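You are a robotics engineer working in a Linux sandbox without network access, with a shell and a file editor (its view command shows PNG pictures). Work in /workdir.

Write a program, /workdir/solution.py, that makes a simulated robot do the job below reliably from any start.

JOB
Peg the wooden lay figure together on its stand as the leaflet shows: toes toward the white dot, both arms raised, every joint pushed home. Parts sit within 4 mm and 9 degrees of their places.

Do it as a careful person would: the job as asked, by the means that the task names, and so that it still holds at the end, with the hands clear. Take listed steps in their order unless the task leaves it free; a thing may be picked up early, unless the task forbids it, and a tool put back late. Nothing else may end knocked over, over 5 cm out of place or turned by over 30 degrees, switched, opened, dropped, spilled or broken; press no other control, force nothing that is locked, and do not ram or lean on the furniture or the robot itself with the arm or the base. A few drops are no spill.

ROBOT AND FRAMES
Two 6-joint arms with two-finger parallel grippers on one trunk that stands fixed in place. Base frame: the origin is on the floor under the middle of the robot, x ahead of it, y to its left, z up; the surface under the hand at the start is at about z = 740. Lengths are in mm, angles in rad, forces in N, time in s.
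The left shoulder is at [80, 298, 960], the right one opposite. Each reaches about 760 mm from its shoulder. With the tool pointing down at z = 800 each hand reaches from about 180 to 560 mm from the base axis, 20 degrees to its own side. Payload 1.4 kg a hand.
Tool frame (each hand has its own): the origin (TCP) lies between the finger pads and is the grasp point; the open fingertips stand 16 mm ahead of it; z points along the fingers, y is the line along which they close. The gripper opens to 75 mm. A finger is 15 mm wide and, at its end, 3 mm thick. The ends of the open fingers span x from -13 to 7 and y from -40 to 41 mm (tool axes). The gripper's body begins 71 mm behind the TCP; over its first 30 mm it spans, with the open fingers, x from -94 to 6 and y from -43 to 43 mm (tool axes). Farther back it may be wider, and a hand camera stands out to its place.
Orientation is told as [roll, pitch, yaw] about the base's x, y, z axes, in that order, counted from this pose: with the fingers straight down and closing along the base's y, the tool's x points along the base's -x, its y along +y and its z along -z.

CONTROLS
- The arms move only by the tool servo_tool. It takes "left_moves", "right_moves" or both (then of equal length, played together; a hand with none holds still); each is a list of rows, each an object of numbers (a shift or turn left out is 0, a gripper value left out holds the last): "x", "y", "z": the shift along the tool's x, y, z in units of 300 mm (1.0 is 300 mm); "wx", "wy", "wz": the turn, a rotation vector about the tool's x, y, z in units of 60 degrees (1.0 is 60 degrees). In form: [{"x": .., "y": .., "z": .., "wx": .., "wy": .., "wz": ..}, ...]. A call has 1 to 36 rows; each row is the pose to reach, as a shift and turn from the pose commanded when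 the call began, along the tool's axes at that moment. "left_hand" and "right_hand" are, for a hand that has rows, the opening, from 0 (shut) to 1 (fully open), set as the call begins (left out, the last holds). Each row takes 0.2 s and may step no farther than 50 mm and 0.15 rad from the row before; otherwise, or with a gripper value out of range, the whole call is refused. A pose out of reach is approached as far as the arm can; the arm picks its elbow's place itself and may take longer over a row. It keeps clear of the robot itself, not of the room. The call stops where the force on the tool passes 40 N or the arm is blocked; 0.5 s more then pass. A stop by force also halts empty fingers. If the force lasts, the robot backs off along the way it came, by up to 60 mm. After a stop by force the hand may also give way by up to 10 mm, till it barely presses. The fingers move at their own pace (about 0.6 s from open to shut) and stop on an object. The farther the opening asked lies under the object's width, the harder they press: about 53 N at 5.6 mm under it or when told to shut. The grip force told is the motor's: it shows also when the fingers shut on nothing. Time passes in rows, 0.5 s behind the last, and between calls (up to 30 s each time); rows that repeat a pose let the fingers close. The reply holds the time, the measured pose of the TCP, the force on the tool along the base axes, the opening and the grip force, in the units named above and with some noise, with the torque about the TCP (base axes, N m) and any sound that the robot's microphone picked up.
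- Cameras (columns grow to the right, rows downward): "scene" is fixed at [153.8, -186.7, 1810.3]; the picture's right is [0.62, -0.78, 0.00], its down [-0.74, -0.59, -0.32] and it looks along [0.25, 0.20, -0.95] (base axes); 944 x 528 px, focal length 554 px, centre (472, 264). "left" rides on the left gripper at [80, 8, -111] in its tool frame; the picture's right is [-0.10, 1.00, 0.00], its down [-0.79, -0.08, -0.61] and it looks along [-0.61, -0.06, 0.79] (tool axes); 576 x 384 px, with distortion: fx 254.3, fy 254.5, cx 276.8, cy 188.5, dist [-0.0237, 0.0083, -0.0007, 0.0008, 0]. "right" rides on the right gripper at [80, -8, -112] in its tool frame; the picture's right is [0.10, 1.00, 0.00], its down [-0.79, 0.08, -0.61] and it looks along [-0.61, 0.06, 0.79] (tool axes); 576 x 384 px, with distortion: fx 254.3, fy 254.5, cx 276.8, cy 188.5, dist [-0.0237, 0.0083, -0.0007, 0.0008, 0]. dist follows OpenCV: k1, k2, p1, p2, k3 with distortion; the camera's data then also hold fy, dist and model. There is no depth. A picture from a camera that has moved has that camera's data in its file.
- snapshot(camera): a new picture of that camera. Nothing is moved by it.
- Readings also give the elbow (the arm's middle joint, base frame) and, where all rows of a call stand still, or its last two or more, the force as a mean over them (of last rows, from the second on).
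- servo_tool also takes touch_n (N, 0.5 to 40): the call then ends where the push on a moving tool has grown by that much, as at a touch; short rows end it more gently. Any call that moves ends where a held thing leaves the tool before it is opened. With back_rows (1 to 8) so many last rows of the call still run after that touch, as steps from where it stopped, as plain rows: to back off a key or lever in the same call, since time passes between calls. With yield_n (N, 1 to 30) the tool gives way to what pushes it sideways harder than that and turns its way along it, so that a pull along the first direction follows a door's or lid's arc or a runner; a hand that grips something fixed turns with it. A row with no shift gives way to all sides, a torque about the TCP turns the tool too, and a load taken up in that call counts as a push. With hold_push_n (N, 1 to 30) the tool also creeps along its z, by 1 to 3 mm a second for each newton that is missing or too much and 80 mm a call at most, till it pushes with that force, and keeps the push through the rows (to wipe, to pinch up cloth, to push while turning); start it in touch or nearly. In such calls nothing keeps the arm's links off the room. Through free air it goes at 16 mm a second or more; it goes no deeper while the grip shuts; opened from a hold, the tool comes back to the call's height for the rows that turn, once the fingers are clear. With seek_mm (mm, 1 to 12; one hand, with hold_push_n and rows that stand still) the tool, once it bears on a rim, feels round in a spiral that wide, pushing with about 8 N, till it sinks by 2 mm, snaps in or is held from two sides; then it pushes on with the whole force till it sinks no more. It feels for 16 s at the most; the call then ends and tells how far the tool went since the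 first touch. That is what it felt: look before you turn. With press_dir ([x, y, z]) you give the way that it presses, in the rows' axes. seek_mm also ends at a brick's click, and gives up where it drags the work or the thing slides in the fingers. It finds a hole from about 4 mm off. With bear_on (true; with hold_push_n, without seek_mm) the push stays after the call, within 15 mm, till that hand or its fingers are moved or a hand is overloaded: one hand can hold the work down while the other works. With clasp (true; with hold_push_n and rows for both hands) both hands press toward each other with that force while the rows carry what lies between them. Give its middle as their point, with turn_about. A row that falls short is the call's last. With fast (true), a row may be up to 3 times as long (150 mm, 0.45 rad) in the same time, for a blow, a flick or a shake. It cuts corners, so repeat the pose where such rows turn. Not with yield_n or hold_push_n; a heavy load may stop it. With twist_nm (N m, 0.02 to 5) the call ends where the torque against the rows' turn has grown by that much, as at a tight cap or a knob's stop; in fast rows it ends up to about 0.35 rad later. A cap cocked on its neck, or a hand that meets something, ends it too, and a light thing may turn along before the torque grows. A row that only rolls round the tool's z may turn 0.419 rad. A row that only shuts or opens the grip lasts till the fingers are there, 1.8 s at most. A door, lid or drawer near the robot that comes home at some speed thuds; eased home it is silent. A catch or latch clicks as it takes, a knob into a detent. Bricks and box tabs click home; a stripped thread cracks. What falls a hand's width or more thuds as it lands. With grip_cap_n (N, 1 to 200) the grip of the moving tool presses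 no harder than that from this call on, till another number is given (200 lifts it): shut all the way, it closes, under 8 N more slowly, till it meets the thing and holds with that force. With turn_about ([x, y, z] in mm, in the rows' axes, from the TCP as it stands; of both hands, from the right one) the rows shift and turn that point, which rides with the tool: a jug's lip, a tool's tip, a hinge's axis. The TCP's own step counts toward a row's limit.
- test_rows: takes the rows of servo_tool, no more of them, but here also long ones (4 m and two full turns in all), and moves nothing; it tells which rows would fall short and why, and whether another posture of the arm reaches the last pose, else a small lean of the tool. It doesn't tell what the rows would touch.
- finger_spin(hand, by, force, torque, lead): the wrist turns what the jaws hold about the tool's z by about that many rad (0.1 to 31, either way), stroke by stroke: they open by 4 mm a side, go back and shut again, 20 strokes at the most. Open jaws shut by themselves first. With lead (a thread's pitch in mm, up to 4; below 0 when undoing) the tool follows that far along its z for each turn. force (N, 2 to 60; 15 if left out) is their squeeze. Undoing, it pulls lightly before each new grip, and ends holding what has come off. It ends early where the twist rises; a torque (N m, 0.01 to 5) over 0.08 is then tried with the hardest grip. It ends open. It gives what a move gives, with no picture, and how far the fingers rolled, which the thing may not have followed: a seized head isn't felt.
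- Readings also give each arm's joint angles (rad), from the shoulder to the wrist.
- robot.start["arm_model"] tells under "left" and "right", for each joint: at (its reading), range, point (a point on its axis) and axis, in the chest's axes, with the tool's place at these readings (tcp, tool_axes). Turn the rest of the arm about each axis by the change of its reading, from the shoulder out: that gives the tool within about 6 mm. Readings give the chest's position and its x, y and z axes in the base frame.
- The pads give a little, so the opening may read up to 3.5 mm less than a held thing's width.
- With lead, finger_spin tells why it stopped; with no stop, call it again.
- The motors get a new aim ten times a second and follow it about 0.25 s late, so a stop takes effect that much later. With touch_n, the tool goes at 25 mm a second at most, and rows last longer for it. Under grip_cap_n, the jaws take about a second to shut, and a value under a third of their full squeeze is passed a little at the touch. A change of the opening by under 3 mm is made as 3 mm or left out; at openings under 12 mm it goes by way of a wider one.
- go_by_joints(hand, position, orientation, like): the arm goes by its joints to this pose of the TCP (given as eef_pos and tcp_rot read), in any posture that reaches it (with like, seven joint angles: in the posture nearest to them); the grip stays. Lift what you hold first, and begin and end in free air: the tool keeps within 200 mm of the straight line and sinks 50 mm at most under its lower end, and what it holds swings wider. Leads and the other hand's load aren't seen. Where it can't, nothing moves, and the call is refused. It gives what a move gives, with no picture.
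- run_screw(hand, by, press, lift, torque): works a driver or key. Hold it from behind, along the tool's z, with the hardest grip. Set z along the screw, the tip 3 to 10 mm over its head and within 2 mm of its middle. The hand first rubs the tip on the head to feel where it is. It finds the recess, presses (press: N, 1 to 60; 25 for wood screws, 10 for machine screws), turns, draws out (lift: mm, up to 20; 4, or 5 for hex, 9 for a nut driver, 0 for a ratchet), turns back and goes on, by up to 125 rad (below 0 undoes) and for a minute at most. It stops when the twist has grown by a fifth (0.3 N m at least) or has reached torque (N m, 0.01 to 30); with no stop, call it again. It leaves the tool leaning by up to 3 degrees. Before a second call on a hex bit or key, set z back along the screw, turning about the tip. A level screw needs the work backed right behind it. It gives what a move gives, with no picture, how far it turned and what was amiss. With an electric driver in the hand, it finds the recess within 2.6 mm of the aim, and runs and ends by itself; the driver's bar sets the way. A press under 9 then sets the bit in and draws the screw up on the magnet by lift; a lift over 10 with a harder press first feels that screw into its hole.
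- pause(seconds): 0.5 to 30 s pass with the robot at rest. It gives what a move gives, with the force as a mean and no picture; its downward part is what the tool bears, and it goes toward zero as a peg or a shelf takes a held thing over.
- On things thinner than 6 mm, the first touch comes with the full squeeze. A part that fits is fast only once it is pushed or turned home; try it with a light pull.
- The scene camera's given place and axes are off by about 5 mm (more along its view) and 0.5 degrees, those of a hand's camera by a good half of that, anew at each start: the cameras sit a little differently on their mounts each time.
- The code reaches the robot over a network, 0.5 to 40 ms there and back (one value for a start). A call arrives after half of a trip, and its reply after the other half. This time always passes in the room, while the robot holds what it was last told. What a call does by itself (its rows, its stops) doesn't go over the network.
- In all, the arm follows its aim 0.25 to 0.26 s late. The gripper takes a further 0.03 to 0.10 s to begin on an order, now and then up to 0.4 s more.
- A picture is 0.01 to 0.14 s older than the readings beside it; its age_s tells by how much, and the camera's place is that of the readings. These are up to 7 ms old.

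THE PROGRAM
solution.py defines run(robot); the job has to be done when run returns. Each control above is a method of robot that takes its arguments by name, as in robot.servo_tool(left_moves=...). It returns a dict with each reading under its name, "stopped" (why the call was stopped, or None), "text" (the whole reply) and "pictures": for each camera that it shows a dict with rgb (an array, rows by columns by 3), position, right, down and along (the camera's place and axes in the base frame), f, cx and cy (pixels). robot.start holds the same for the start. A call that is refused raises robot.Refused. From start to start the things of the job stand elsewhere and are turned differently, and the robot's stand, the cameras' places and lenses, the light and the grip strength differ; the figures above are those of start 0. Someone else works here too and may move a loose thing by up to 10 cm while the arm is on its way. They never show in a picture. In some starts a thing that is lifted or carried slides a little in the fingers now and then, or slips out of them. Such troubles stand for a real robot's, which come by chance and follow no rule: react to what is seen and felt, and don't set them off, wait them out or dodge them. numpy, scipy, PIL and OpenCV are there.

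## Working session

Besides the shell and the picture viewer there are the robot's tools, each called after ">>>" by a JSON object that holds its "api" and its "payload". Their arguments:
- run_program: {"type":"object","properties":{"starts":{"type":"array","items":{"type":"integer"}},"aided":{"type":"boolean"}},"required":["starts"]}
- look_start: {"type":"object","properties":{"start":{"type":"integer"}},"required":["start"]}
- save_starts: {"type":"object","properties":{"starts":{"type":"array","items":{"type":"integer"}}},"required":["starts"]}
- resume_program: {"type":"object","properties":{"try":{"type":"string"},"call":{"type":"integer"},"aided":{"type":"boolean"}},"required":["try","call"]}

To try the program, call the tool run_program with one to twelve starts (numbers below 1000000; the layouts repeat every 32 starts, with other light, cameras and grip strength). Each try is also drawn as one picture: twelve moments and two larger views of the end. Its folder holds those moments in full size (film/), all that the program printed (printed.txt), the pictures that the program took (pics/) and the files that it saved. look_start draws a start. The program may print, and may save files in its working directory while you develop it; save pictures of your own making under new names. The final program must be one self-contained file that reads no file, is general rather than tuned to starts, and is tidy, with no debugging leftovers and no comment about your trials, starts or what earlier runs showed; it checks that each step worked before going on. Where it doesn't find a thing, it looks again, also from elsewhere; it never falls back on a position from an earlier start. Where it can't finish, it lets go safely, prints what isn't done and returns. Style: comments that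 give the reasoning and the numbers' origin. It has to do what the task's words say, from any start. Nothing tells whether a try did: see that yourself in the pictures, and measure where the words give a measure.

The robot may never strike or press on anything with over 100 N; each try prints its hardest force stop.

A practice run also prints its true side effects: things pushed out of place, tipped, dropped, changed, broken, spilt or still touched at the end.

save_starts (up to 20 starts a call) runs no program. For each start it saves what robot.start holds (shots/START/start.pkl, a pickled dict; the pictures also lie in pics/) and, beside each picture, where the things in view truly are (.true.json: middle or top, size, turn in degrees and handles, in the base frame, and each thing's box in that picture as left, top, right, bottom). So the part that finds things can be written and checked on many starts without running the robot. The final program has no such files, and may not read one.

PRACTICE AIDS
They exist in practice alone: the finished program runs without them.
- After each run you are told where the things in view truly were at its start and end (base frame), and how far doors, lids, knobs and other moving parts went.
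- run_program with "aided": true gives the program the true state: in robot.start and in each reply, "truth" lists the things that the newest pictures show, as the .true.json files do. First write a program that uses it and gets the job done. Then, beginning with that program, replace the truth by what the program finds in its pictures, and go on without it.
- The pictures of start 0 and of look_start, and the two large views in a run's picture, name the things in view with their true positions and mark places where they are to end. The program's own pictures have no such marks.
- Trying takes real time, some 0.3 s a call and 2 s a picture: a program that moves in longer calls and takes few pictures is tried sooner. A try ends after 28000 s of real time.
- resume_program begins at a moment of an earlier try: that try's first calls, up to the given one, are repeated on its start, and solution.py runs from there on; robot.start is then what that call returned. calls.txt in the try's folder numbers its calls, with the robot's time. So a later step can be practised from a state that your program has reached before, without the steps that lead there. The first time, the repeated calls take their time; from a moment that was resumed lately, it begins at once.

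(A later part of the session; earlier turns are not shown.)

```bash
cd /workdir; awk '/SEAT 8/,0' runs/018_start0/out.txt | cut -c1-190 | sed 's/  */ /g' | head -16; awk '/SEAT 4/,/truth/' runs/018_start9/out.txt | sed 's/  */ /g' | cut -c1-150; awk '/PICK neck/,0' runs/018_start9/out.txt | sed 's/  */ /g'| cut -c1-200; tail -4 runs/018_start9/calls.txt; grep -h "close:" runs/018_start0/out.txt | sed 's/  */ /g'
```

```text
 SEAT 8 call 336 t 450
 e [-0.2 1. 26.6 1. 0.5 -0.6] 0.85 par [ 0.2 0.4 -0.2 -0.4 -0.2 0. ] 0.90 F [-5. 0. -2.] tr [-0.4 0.2 -0.7]
 e [-1.4 -0. 12.7 -0.1 -0.1 0.2] 0.85 par [ 0.3 0.3 0. -0.3 -0.1 0. ] 0.90 F [5. 1. 1.] tr [-0.2 0.4 -1.9]
 e [ 0.1 -0.3 13.5 0.6 0.3 -0.2] 0.84 par [-0.1 0.2 -0. -0.4 -0.1 0. ] 0.88 F [6. 1. 1.] tr [-0.2 -0.4 -1.6]
 e [ 0.6 -0.3 11.3 0.7 -1.9 -0.2] 0.86 par [ 0.5 0.1 -0. -0.3 1. 0. ] 0.89 F [3. 2. 3.] tr [ 1.4 -0.7 3.7]
 e [-0.1 -0.8 13.2 -0.3 0.1 -0.1] 0.86 par [ 0.1 0.2 0. -0.1 -0. 0. ] 0.86 F [ 0. 1. -2.] tr [-0.3 -0.2 -1.6]
 e [ 0. -0.3 11.5 0.8 -1.1 -0.2] 0.82 par [ 0.4 0.2 -0.1 -0.3 0.7 0. ] 0.89 F [5. 1. 4.] tr [ 0.6 -0.8 4.9]
 e [-0.6 -0.7 14.4 0.2 0.1 -0.1] 0.86 par [ 0.1 0.2 0. -0.3 -0.1 0. ] 0.90 F [ 2. 1. -1.] tr [-0.2 -0.5 -0.2]
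 e [-0.4 0.8 11.3 0.5 -1.2 0. ] 0.84 par [ 0.3 0.1 -0. -0.2 0.5 0. ] 0.89 F [-2. 1. 0.] tr [ 0.2 -0.1 4.2]
 e [ 0.4 0.4 15.4 0.7 -0.2 -0.3] 0.87 par [-0. 0.1 -0. -0.3 -0. 0. ] 0.90 F [-1. 0. -2.] tr [-0.1 0.2 0.9]
 e [ 0.2 1.5 11.4 0.8 -0.5 0.1] 0.88 par [ 0.3 0.2 -0.1 -0.2 0.2 0. ] 0.89 F [-3. 0. -2.] tr [0.7 0.3 4.3]
 e [ 0.4 -0.3 13.8 0. -0.1 -0.1] 0.89 par [-0. 0. 0. -0.2 -0.1 0. ] 0.88 F [ 5. -0. -0.] tr [-0.1 -0.5 -0.7]
 e [ 0.2 1.4 11.4 0.6 -0.4 -0. ] 0.85 par [ 0.3 0. -0.1 -0.1 0.3 0. ] 0.89 F [4. 3. 4.] tr [0.4 0.6 3.8]
 truth foot(-14 -19 36 y-90 t0) foot(-14 19 36 y-91 t0) shin(0 19 78 y-73 t0) shin(0 -19 78 y-34 t0) thig(0 19 142 y-66 t0) thig(0 -20 142 y50 t0) pelv(1 -1 193 y90 t0) pelv(0 0 193 y90 t0
TROUBLE the torso does not find its peg call 378 t 483
END 8 call 378 t 483 cpu 70 MB 417
 SEAT 4 call 227 t 313
 e [10.9 2.1 25.4 -0.3 -0.1 -0.9] 0.94 par [-0.2 -0.2 0.1 0.4 -0.1 0. ] 0.93 F [-2. -0. -1.] tr [-2.1 -0. -0.7]
 e [-0.6 -1.8 17.3 -0.4 -0.5 -0.2] 0.89 par [ 0. 0.2 -0.1 0.1 0.2 0. ] 0.93 F [-3. -1. -1.] tr [-0.4 -0.8 1. ]
 e [ 1. 0.6 15.9 0.1 0.3 0.1] 0.93 par [ 0.1 0. -0. -0.1 -0.1 -0. ] 0.92 F [ 0. -1. 0.] tr [0.2 0.2 0. ]
 e [ 0.9 1.2 16.3 0.4 -0.1 -0.5] 0.93 par [ 0. 0. -0. -0. 0. -0.] 0.94 F [ 0. -0. 2.] tr [-0.3 0.8 0.3]
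 e [ 1.3 0.5 14.9 -0.1 -0. -0.5] 0.95 par [ 0.1 0. 0. -0. 0. -0. ] 0.95 F [-0. 1. 1.] tr [ 0.4 0.9 -0.1]
 e [ 1.3 -0.4 15. -0.4 -0.1 -0.1] 0.93 par [-0. 0.1 0. 0.1 0.1 0. ] 0.94 F [0. 0. 1.] tr [ 0.4 -0.5 -1. ]
 e [-3.5 5.7 11.7 1.6 0.9 0.5] 0.90 par [-0.8 0.4 0. -0. 0.5 -0. ] 0.31 F [4. 2. 4.] tr [-4.5 4.1 3.4]
 e [ 1.7 -0.6 14.3 -0.2 -0.1 -0.1] 0.93 par [-0.1 -0.1 0. -0.1 -0. -0. ] 0.92 F [1. 0. 1.] tr [ 0.7 -0.4 -0.8]
 e [ 0.9 0.9 15.4 0. -0.3 -0.5] 0.93 par [ 0. 0.1 -0. 0.1 0. 0. ] 0.95 F [-1. -1. 0.] tr [ 0.1 0.9 -0.2]
 e [ 1.7 -0.8 13.5 -0.4 0.1 -0.2] 0.95 par [-0. 0.1 -0. 0.1 -0.1 0. ] 0.94 F [2. 2. 0.] tr [ 0.8 -0.6 -2.2]
 e [ 2.1 -0.9 15.6 -0.2 -0.1 -0.1] 0.92 par [-0.1 -0. -0. -0.1 0. -0. ] 0.95 F [-0. 0. 0.] tr [ 1.1 -0.7 -1.1]
 e [ 0.9 -0.7 15.1 -0. 0.2 -0.1] 0.94 par [ 0. 0.1 -0.1 -0. -0. -0. ] 0.92 F [-4. -1. -0.] tr [ 0.2 -0.5 -1.2]
 e [ 0.6 0.2 6.8 1.5 -1.8 -0.6] 0.94 par [ 0.3 0.1 0.2 -1.2 1.5 -0. ] 0.95 F [-4. -1. -1.] tr [0.1 0.6 0.7]
 e [-0. 0. 0.2 -0.4 0.1 0.2] 0.97 par [ 0.1 -0.1 0.3 0.2 -0.2 0. ] 0.92
 truth fore(16 108 28 y-135 t0) foot(-14 -19 36 y-90 t0) foot(-14 19 36 y-90 t0) shin(0 19 78 y-62 t0) shin(0 -19 78 y-73 t0) thig(0 19 142 y-130 t0) 
PICK neck left [144. 234. 3.] pitch 38 w 16/36 cost 3.7 call 367 t 473
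 grip; support 0.80 49
 truth neck(144 234 3 y-98 t0)
 close: track [0.5 0. 0.4] moved [ 1. -0.1 0.5] F [ 0.3 -0.3 0.2]
 hold change [ 0.6 -0.2 0.2 0.4 1. -0. ] 0.84
 truth neck(145 234 37 y-98 t0)
 width 15.4 hold [-1.1 -0.3 -0.7 0.3 1.5 0.1] 0.84
 SEAT 9 call 375 t 485
 truth fore(16 108 28 y-135 t0) foot(-14 -19 36 y-90 t0) foot(-14 19 36 y-90 t0) shin(0 19 78 y-62 t0) shin(0 -19 78 y-73 t0) thig(0 19 142 y-130 t0) thig(0 -19 142 y14 t0) pelv(0 0 193 y89 t0) wais(0
TROUBLE the neck has left the left hand call 377 t 492
END 9 call 377 t 492 cpu 71 MB 533
374 485.2 s servo_tool
375 485.2 s snapshot
376 490.0 s servo_tool
377 492.0 s servo_tool
 close: track [0.1 0.5 0.3] moved [-0. 0.2 0.2] F [-1. 3.4 1.8]
 close: track [ 0.3 -0.4 -0.8] moved [-0.2 0.4 -0.3] F [3.7 0.4 3.5]
 close: track [-0.9 -0.3 -0.1] moved [-0.2 -0. -0.4] F [-1.3 -0.9 1.1]
 close: track [ 0.5 0.3 -0.1] moved [ 0.6 -0.1 -0.1] F [-1.2 -0.5 0.2]
 close: track [ 0. -1. 0.5] moved [ 2. -0.4 2.1] F [-4.1 0. 0.9]
 close: track [-0.6 -0.2 -0.6] moved [1.1 0.4 0.1] F [-0.5 -0.1 3.6]
 close: track [ 0.8 -0.3 0.8] moved [ 0. -0.8 -0.1] F [0.5 0.7 4. ]
 close: track [-0.6 -0.8 -1.3] moved [0.1 0.3 0.3] F [-0.7 -1. 1.1]
 close: track [ 0.8 -0.6 2. ] moved [-0.1 -0.6 0.1] F [-4.2 2.8 1.7]
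 close: track [-0.4 -0.4 -0.4] moved [ 0.5 -1.3 0.2] F [1.2 1.9 1.7]
```

View /workdir/runs/018_start0/s0378_08.jpg

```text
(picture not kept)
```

```bash
cd /workdir; python3 - <<'E'
import cv2,numpy as np,glob
a=cv2.imread(glob.glob('runs/018_start13/s*_11.jpg')[0]);b=cv2.imread(glob.glob('runs/018_start13/s*_12.jpg')[0])
im=np.vstack([np.hstack([x[:220,:440],x[220:440,:440]]) for x in (a,b)])
cv2.imwrite('v/a.jpg',cv2.resize(im,None,fx=1.7,fy=1.7,interpolation=cv2.INTER_CUBIC))
E
grep -A8 "SEAT 12" runs/018_start13/out.txt | sed 's/  */ /g' | cut -c1-330
```

```text
 SEAT 12 call 456 t 614
 e [11.3 -0.8 25.5 -1.5 0.6 -1.3] 0.90 par [ 0.2 -0.3 0.1 -0.7 0.1 0.8] 0.84 F [-6. 1. -2.] tr [-0.2 -0.6 -0.1]
 e [-0.1 -0.3 14. -1.4 0.1 -1.3] 0.67 par [-0.1 0.1 0. 0.2 0.1 0.5] 0.84 F [ 0. -1. 0.] tr [-0.3 -1.2 -0.5]
 e [ 0.3 0.3 6.6 0.5 -0.1 -1.2] 0.89 par [ 0.1 0.1 -0.1 0. -0.1 1. ] 0.87 F [-0. -1. -1.] tr [-0.1 -0.5 -0.8]
 e [ 0.1 -0.6 -2.9 -0.3 -0. -1. ] 0.61 par [-0. 0. 0. 0.2 0.2 1.5] 0.88
 truth foot(-14 19 36 y-90 t0) foot(-14 -19 36 y-90 t0) shin(0 19 78 y15 t0) shin(0 -19 78 y-75 t0) thig(0 -19 142 y-117 t0) thig(0 20 142 y105 t0) pelv(0 0 193 y92 t0) wais(0 0 222 y-88 t0) tors(0 0 262 y-88 t0) arm(-2 59 281 y92 t1) arm(2 -58 282 y-88 t1) neck(0 1 299 y-169 t0) head(0 1 324 y86 t0)
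TROUBLE the arm is not home: off by [ 0.1 -0.6 -2.9 -0.3 -0. -1. ] call 471 t 631
END 12 call 471 t 631 cpu 97 MB 591
```

View /workdir/v/a.jpg

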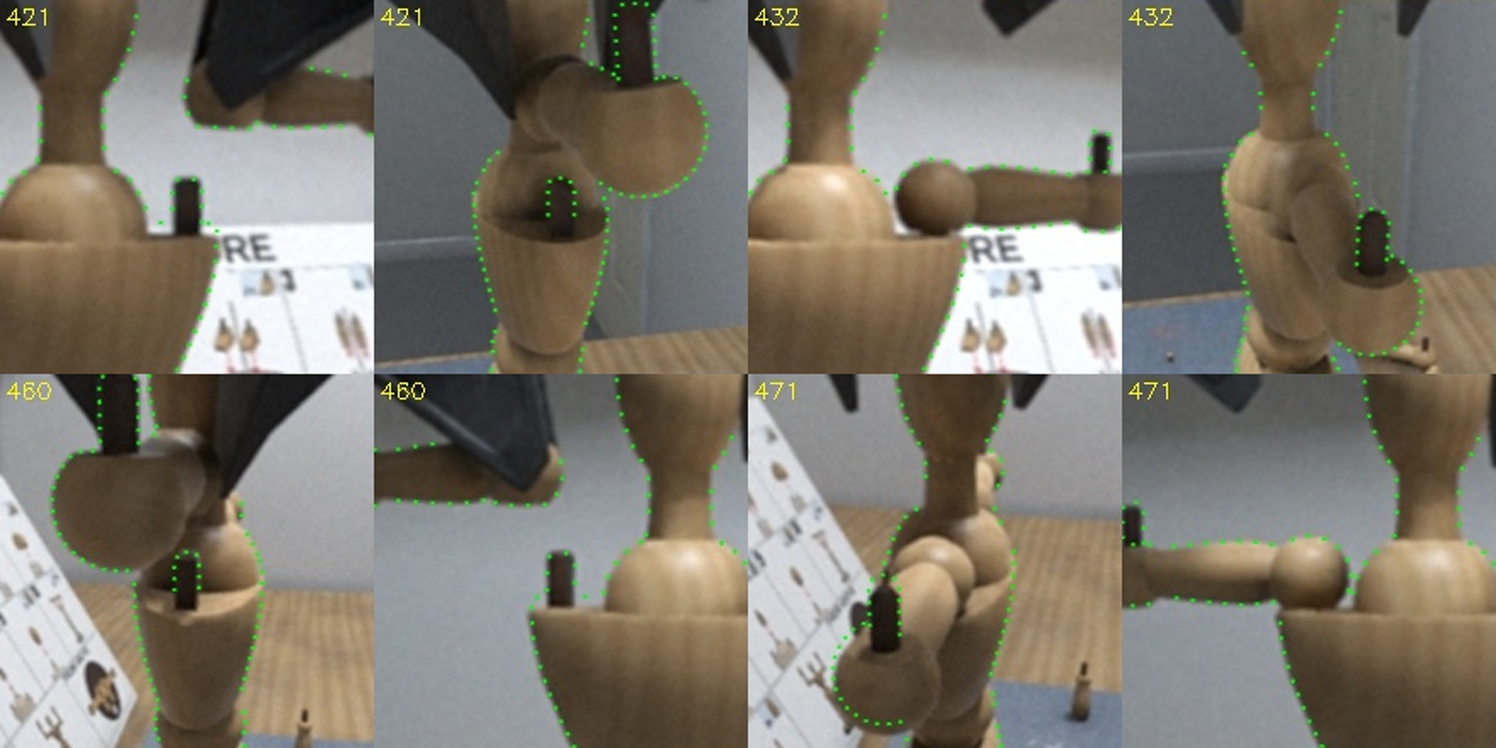

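```bash
cd /workdir; wc -l src/* dev/*.py; ls runs | tail -20
```

```text
    32 src/s0_head.py
   164 src/s1_geom.py
    95 src/s2_view.py
   240 src/s3_calib.py
   180 src/s4_shapes.py
   107 src/s5_fit.py
   255 src/s5s_search.py
   334 src/s6_hand.py
   275 src/s7_plan.py
   219 src/s8_bench.py
   290 src/s9_job.py
    15 dev/a2.py
    75 dev/aid.py
    15 dev/b1.py
    56 dev/cal0.py
    51 dev/cal1.py
     6 dev/cal2.py
     0 dev/cfg.py
    15 dev/dbg.py
    14 dev/det.py
    28 dev/e1.py
    32 dev/e2.py
    32 dev/e3.py
    29 dev/e4.py
    29 dev/e5.py
   115 dev/e6.py
    23 dev/e7.py
   148 dev/e8.py
    16 dev/e9.py
    62 dev/exp_base.py
    12 dev/f0.py
    41 dev/fing.py
    42 dev/kin.py
    47 dev/lib.py
    17 dev/offline.py
    20 dev/pinfit.py
     7 dev/q1.py
    16 dev/rec.py
   112 dev/shapefit.py
    50 dev/sim.py
    27 dev/state.py
    12 dev/stiff.py
    19 dev/sum.py
     6 dev/surv.py
    11 dev/t10.py
    21 dev/t3.py
    15 dev/t4.py
    17 dev/t5.py
    14 dev/t6.py
    19 dev/t7.py
    10 dev/t8.py
    12 dev/t9.py
    18 dev/tiles.py
    31 dev/vis0.py
    56 dev/xbase.py
  3604 total
013_start0
014_start1
014_start13
015_start0
015_start12
016_start1
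016_start10
016_start14
016_start2
016_start4
016_start5
016_start6
016_start9
017_start0
017_start3
017_start4
017_start9
018_start0
018_start13
018_start9
```

```bash
cd /workdir; cat src/s0_head* src/s1_geom* src/s2_view* 
```

```text
"""Pegs the wooden lay figure together on its stand.

Lengths are in mm and angles in rad unless a name or comment says otherwise. All places are kept in
the board frame: its origin lies on the mat under the stand's rod, z is up, and the white dot lies
toward -x. The board carries 17 small pins, which serve as the calibration target for both arms.
"""
import collections
import contextlib
import copy
import functools
import itertools

import cv2
import numpy as np
from scipy.linalg import block_diag
from scipy.spatial import ConvexHull, cKDTree
from scipy.spatial.distance import cdist
from scipy.spatial.transform import Rotation

cv2.setNumThreads(1)
DEG = np.pi / 180
UP = np.array([0., 0., 1.])


class Trouble(Exception):
    """A step did not work; the message says what was seen or felt."""


class NoWay(Trouble):
    """No free way or posture was found; nothing has moved."""


# ---------------------------------------------------------------------------------------------
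# Poses (4 x 4, also in stacks) and the arm's nominal kinematics
# ---------------------------------------------------------------------------------------------

def shift(x=0., y=0., z=0.):
    M = np.eye(4)
    M[:3, 3] = x, y, z
    return M


def turn(axis, angle):
    """A turn about x (0), y (1) or z (2); a stack of turns for an array of angles."""
    angle = np.asarray(angle, float)
    M = np.zeros(angle.shape + (4, 4))
    i, j = (axis + 1) % 3, (axis + 2) % 3
    M[..., 3, 3] = M[..., axis, axis] = 1
    M[..., i, i] = M[..., j, j] = np.cos(angle)
    M[..., j, i] = np.sin(angle)
    M[..., i, j] = -M[..., j, i]
    return M


def inv(M):
    N = np.zeros_like(M)
    N[..., :3, :3] = np.swapaxes(M[..., :3, :3], -1, -2)
    N[..., :3, 3] = -(N[..., :3, :3] @ M[..., :3, 3:])[..., 0]
    N[..., 3, 3] = 1
    return N


def motion(v):
    """The pose for a 6-vector of shift (mm) and rotation vector (degrees)."""
    v = np.asarray(v, float)
    M = np.zeros(v.shape[:-1] + (4, 4))
    M[..., :3, :3] = Rotation.from_rotvec(v[..., 3:] * DEG).as_matrix()
    M[..., :3, 3] = v[..., :3]
    M[..., 3, 3] = 1
    return M


def gap(A, B):
    """The 6-vector that leads from A to B in A's axes: B = A @ motion(gap(A, B))."""
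    D = inv(A) @ B
    return np.concatenate([D[..., :3, 3], Rotation.from_matrix(D[..., :3, :3]).as_rotvec() / DEG], -1)


def carry(M, points):
    """The points as seen from outside the frame M (or from outside each frame of a stack)."""
    return np.asarray(points, float) @ np.swapaxes(M[..., :3, :3], -1, -2) + (
        M[..., None, :3, 3] if M.ndim > 2 else M[:3, 3])


def placed(M, position):
    M = M.copy()
    M[..., :3, 3] = position
    return M


def norm(v):
    return np.linalg.norm(v, axis=-1)


def unit(v):
    return v / np.maximum(norm(v), 1e-9)[..., None]


def wrap(angle, period=2 * np.pi):
    return (angle + period / 2) % period - period / 2


def grid(*axes):
    return np.stack(np.meshgrid(*axes, indexing='ij'), -1).reshape(-1, len(axes))


def box_distance(points, low, high):
    outside = np.maximum(low - points, points - high)
    return norm(np.maximum(outside, 0)) + np.minimum(outside.max(-1), 0)


def skew(v):
    return np.cross(np.eye(3), v[..., None, :])


def tool_axes(heading, pitch, roll=0.):
    """The tool leaning by pitch from straight down toward heading, then rolled about the fingers."""
    return turn(2, heading) @ turn(1, np.pi - np.asarray(pitch)) @ turn(2, roll)


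# The chain of robot.start["arm_model"], turned back to zero readings: (axis, offset to the joint).
# Both arms are alike once the left one's first, fifth and sixth readings are negated.
CHAIN = ((2, (0, 0, 0)), (1, (20, 0, 0)), (1, (0, 0, 264)), (1, (-60, 0, 245)), (0, (0, 0, 74)), (2, (0, 0, 0)))
WRIST_TO_TCP = np.array([44, 0, 166.3])
JOINT_LOW = np.array([-2.5, -1.536, 0.035, -1.536, -1.536, -2.059])
JOINT_HIGH = np.array([2.5, 2.059, 3.054, 1.536, 1.536, 2.059])
STRAIGHT_ELBOW = np.arctan2(60, 245)
SIDE = {'left': 1, 'right': -1}


def link_frames(q):
    """The frames of the six joints and of the tool, from the arm's root."""
    frames, M = [], np.eye(4)
    for j, (axis, offset) in enumerate(CHAIN):
        M = M @ shift(*offset) @ turn(axis, q[..., j])
        frames.append(M)
    return frames + [M @ shift(*WRIST_TO_TCP)]


def forward(q):
    return link_frames(q)[-1]


def backward(M):
    """The elbow-up joints for a tool pose; out of reach the elbow comes out straight."""
    wrist = M[..., :3, 3] - M[..., :3, :3] @ WRIST_TO_TCP
    q1 = np.arctan2(wrist[..., 1], wrist[..., 0])
    R = turn(2, -q1) @ M
    q5 = -np.arcsin(np.clip(R[..., 1, 2], -1, 1))
    pitch = np.arctan2(R[..., 0, 2], R[..., 2, 2]) % (2 * np.pi)
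    R = turn(0, -q5) @ turn(1, -pitch) @ R
    out = np.hypot(wrist[..., 0], wrist[..., 1]) - 20 - 74 * np.sin(pitch)
    up = wrist[..., 2] - 74 * np.cos(pitch)
    upper, fore = 264, np.hypot(60, 245)
    bend = np.arccos(np.clip((out ** 2 + up ** 2 - upper ** 2 - fore ** 2) / (2 * upper * fore), -1, 1))
    q2 = np.arctan2(out, up) - np.arctan2(fore * np.sin(bend), upper + fore * np.cos(bend))
    q3 = bend + STRAIGHT_ELBOW
    return np.stack([q1, q2, q3, pitch - q2 - q3, q5, np.arctan2(R[..., 1, 0], R[..., 0, 0])], -1)


def slack(q):
    """How far (rad) the nearest joint is from its stop; a nearly straight elbow counts as a stop."""
    room = np.minimum(q - JOINT_LOW, JOINT_HIGH - q).min(-1)
    return np.minimum(room, (q[..., 2] - STRAIGHT_ELBOW - 0.2) / 2)


def jacobian(q, point=None):
    """Shift (mm) of a point of the tool and turn (rad) per rad of each joint, in the root's axes."""
    frames = link_frames(q)
    point = frames[-1][..., :3, 3] if point is None else point
    axes = [F[..., :3, axis] for F, (axis, _) in zip(frames, CHAIN)]
    return np.stack([np.concatenate([np.cross(a, point - F[..., :3, 3]), a], -1)
                     for a, F in zip(axes, frames)], -1)


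def weight_torque(q):
    """Roughly what each joint carries (N m); the calibration finds how far that bends it."""
    frames = link_frames(q)
    torque = np.zeros(q.shape)
    for last, centre, kg in ((1, (0, 0, 130), 1.2), (2, (-50, 0, 120), 1.), (4, (0, 0, 0), .7), (5, (0, 0, 90), .7)):
        point = (frames[last] @ np.r_[centre, 1.])[..., :3]
        for j in range(1, last + 1):
            lever = np.cross(point - frames[j][..., :3, 3], -UP)
            torque[..., j] += 0.00981 * kg * (lever * frames[j][..., :3, CHAIN[j][0]]).sum(-1)
    return torque


def nominal_mount(side):
    """The hand camera (right, down, along) in the tool frame, as the robot's data give it."""
    along = unit(np.array([-0.609, -0.0595 * side, 0.791]))
    right = unit(np.cross(along, UP))
    M = shift(80, 7.85 * side, -111)
    M[:3, :3] = np.c_[right, np.cross(along, right), along]
    return M


# ---------------------------------------------------------------------------------------------
# Pictures
# ---------------------------------------------------------------------------------------------

def sample(image, uv):
    """The image between its pixels, at an array (n, m, 2) of places."""
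    uv = uv.astype(np.float32)
    return cv2.remap(image, uv[..., 0], uv[..., 1], cv2.INTER_LINEAR, borderMode=cv2.BORDER_REPLICATE)


class View:
    """One picture with its lens, the camera's pose in the board frame and that pose's covariance."""

    def __init__(self, picture):
        self.rgb = np.asarray(picture['rgb'])
        self.size = np.array(self.rgb.shape[1::-1])
        self.focal = np.array([picture['f'], picture.get('fy', picture['f'])], float)
        self.centre = np.array([picture['cx'], picture['cy']], float)
        self.dist = np.array(picture.get('dist', np.zeros(5)), float)
        left, _, right = np.linalg.svd(np.c_[picture['right'], picture['down'], picture['along']])
        self.told = shift(*picture['position'])
        self.told[:3, :3] = left @ right
        self.pose, self.cov = self.told, np.eye(6)
        self.hand = self.reading = None
        self.own_jaws, self.other_jaws = [], []
        self.cache = {}

    def local(self, points, pose=None):
        pose = self.pose if pose is None else pose
        return (np.asarray(points, float) - pose[:3, 3]) @ pose[:3, :3]

    def pixels(self, local):
        flat = local[..., :2] / np.maximum(local[..., 2:], 1.)
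        x, y = flat[..., 0], flat[..., 1]
        k1, k2, p1, p2, _ = self.dist
        r2 = np.minimum(x * x + y * y, 3.)
        gain = 1 + k1 * r2 + k2 * r2 * r2
        bent = np.stack([x * gain + 2 * p1 * x * y + p2 * (r2 + 2 * x * x),
                         y * gain + 2 * p2 * x * y + p1 * (r2 + 2 * y * y)], -1)
        return bent * self.focal + self.centre

    def project(self, points, pose=None):
        return self.pixels(self.local(points, pose))

    def inside(self, uv, border=0):
        return ((uv >= border) & (uv <= self.size - 1 - border)).all(-1)

    def shows(self, point, radius=0.):
        """Whether a ball reaches into the picture; below zero, whether a point lies that far inside."""
        local = self.local(point)
        return local[2] > 40 and self.inside(self.pixels(local), -radius * self.focal[0] / local[2])

    def rays(self, uv):
        K = np.array([[self.focal[0], 0, self.centre[0]], [0, self.focal[1], self.centre[1]], [0, 0, 1]])
        flat = cv2.undistortPoints(np.asarray(uv, float).reshape(-1, 1, 2), K, self.dist).reshape(-1, 2)
        return np.c_[flat, np.ones(len(flat))] @ self.pose[:3, :3].T

    def on_level(self, uv, z):
        """Where the pixels' rays meet the height z; very far away where they don't."""
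        rays, eye = self.rays(uv), self.pose[:3, 3]
        return eye + rays * ((z - eye[2]) / np.minimum(rays[:, 2], -1e-3))[:, None]

    def flow(self, local):
        """Pixels (n, 2, 3) by which points move per mm along the camera's axes."""
        J = np.zeros((len(local), 2, 3))
        J[:, 0, 0], J[:, 1, 1] = self.focal
        J[:, :, 2] = -self.focal * local[:, :2] / local[:, 2:]
        return J / local[:, 2, None, None]

    def own_flow(self, local):
        """Pixels (n, 2, 6) by which points move per mm and degree of the camera's own motion."""
        J = self.flow(local)
        return np.concatenate([-J, J @ skew(local) * DEG], -1)

    @property
    def screens(self):
        """The grippers that hide things; the camera's own one moves with it."""
        return [Body(jaws.shape, self.pose @ jaws.pose) for jaws in self.own_jaws] + self.other_jaws

    @property
    def smooth(self):
        if 'smooth' not in self.cache:
            self.cache['smooth'] = cv2.GaussianBlur(self.rgb.astype(np.float32), (0, 0), 0.7)
        return self.cache['smooth']

    @property
    def warmth(self):
        """Red over blue: about 0.2 on wood, 0 on grey and white, -0.1 on the mat."""
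        return warmth(self.smooth)


def warmth(rgb):
    return (rgb[..., 0] - rgb[..., 2]) / (rgb.sum(-1) + 15)
```

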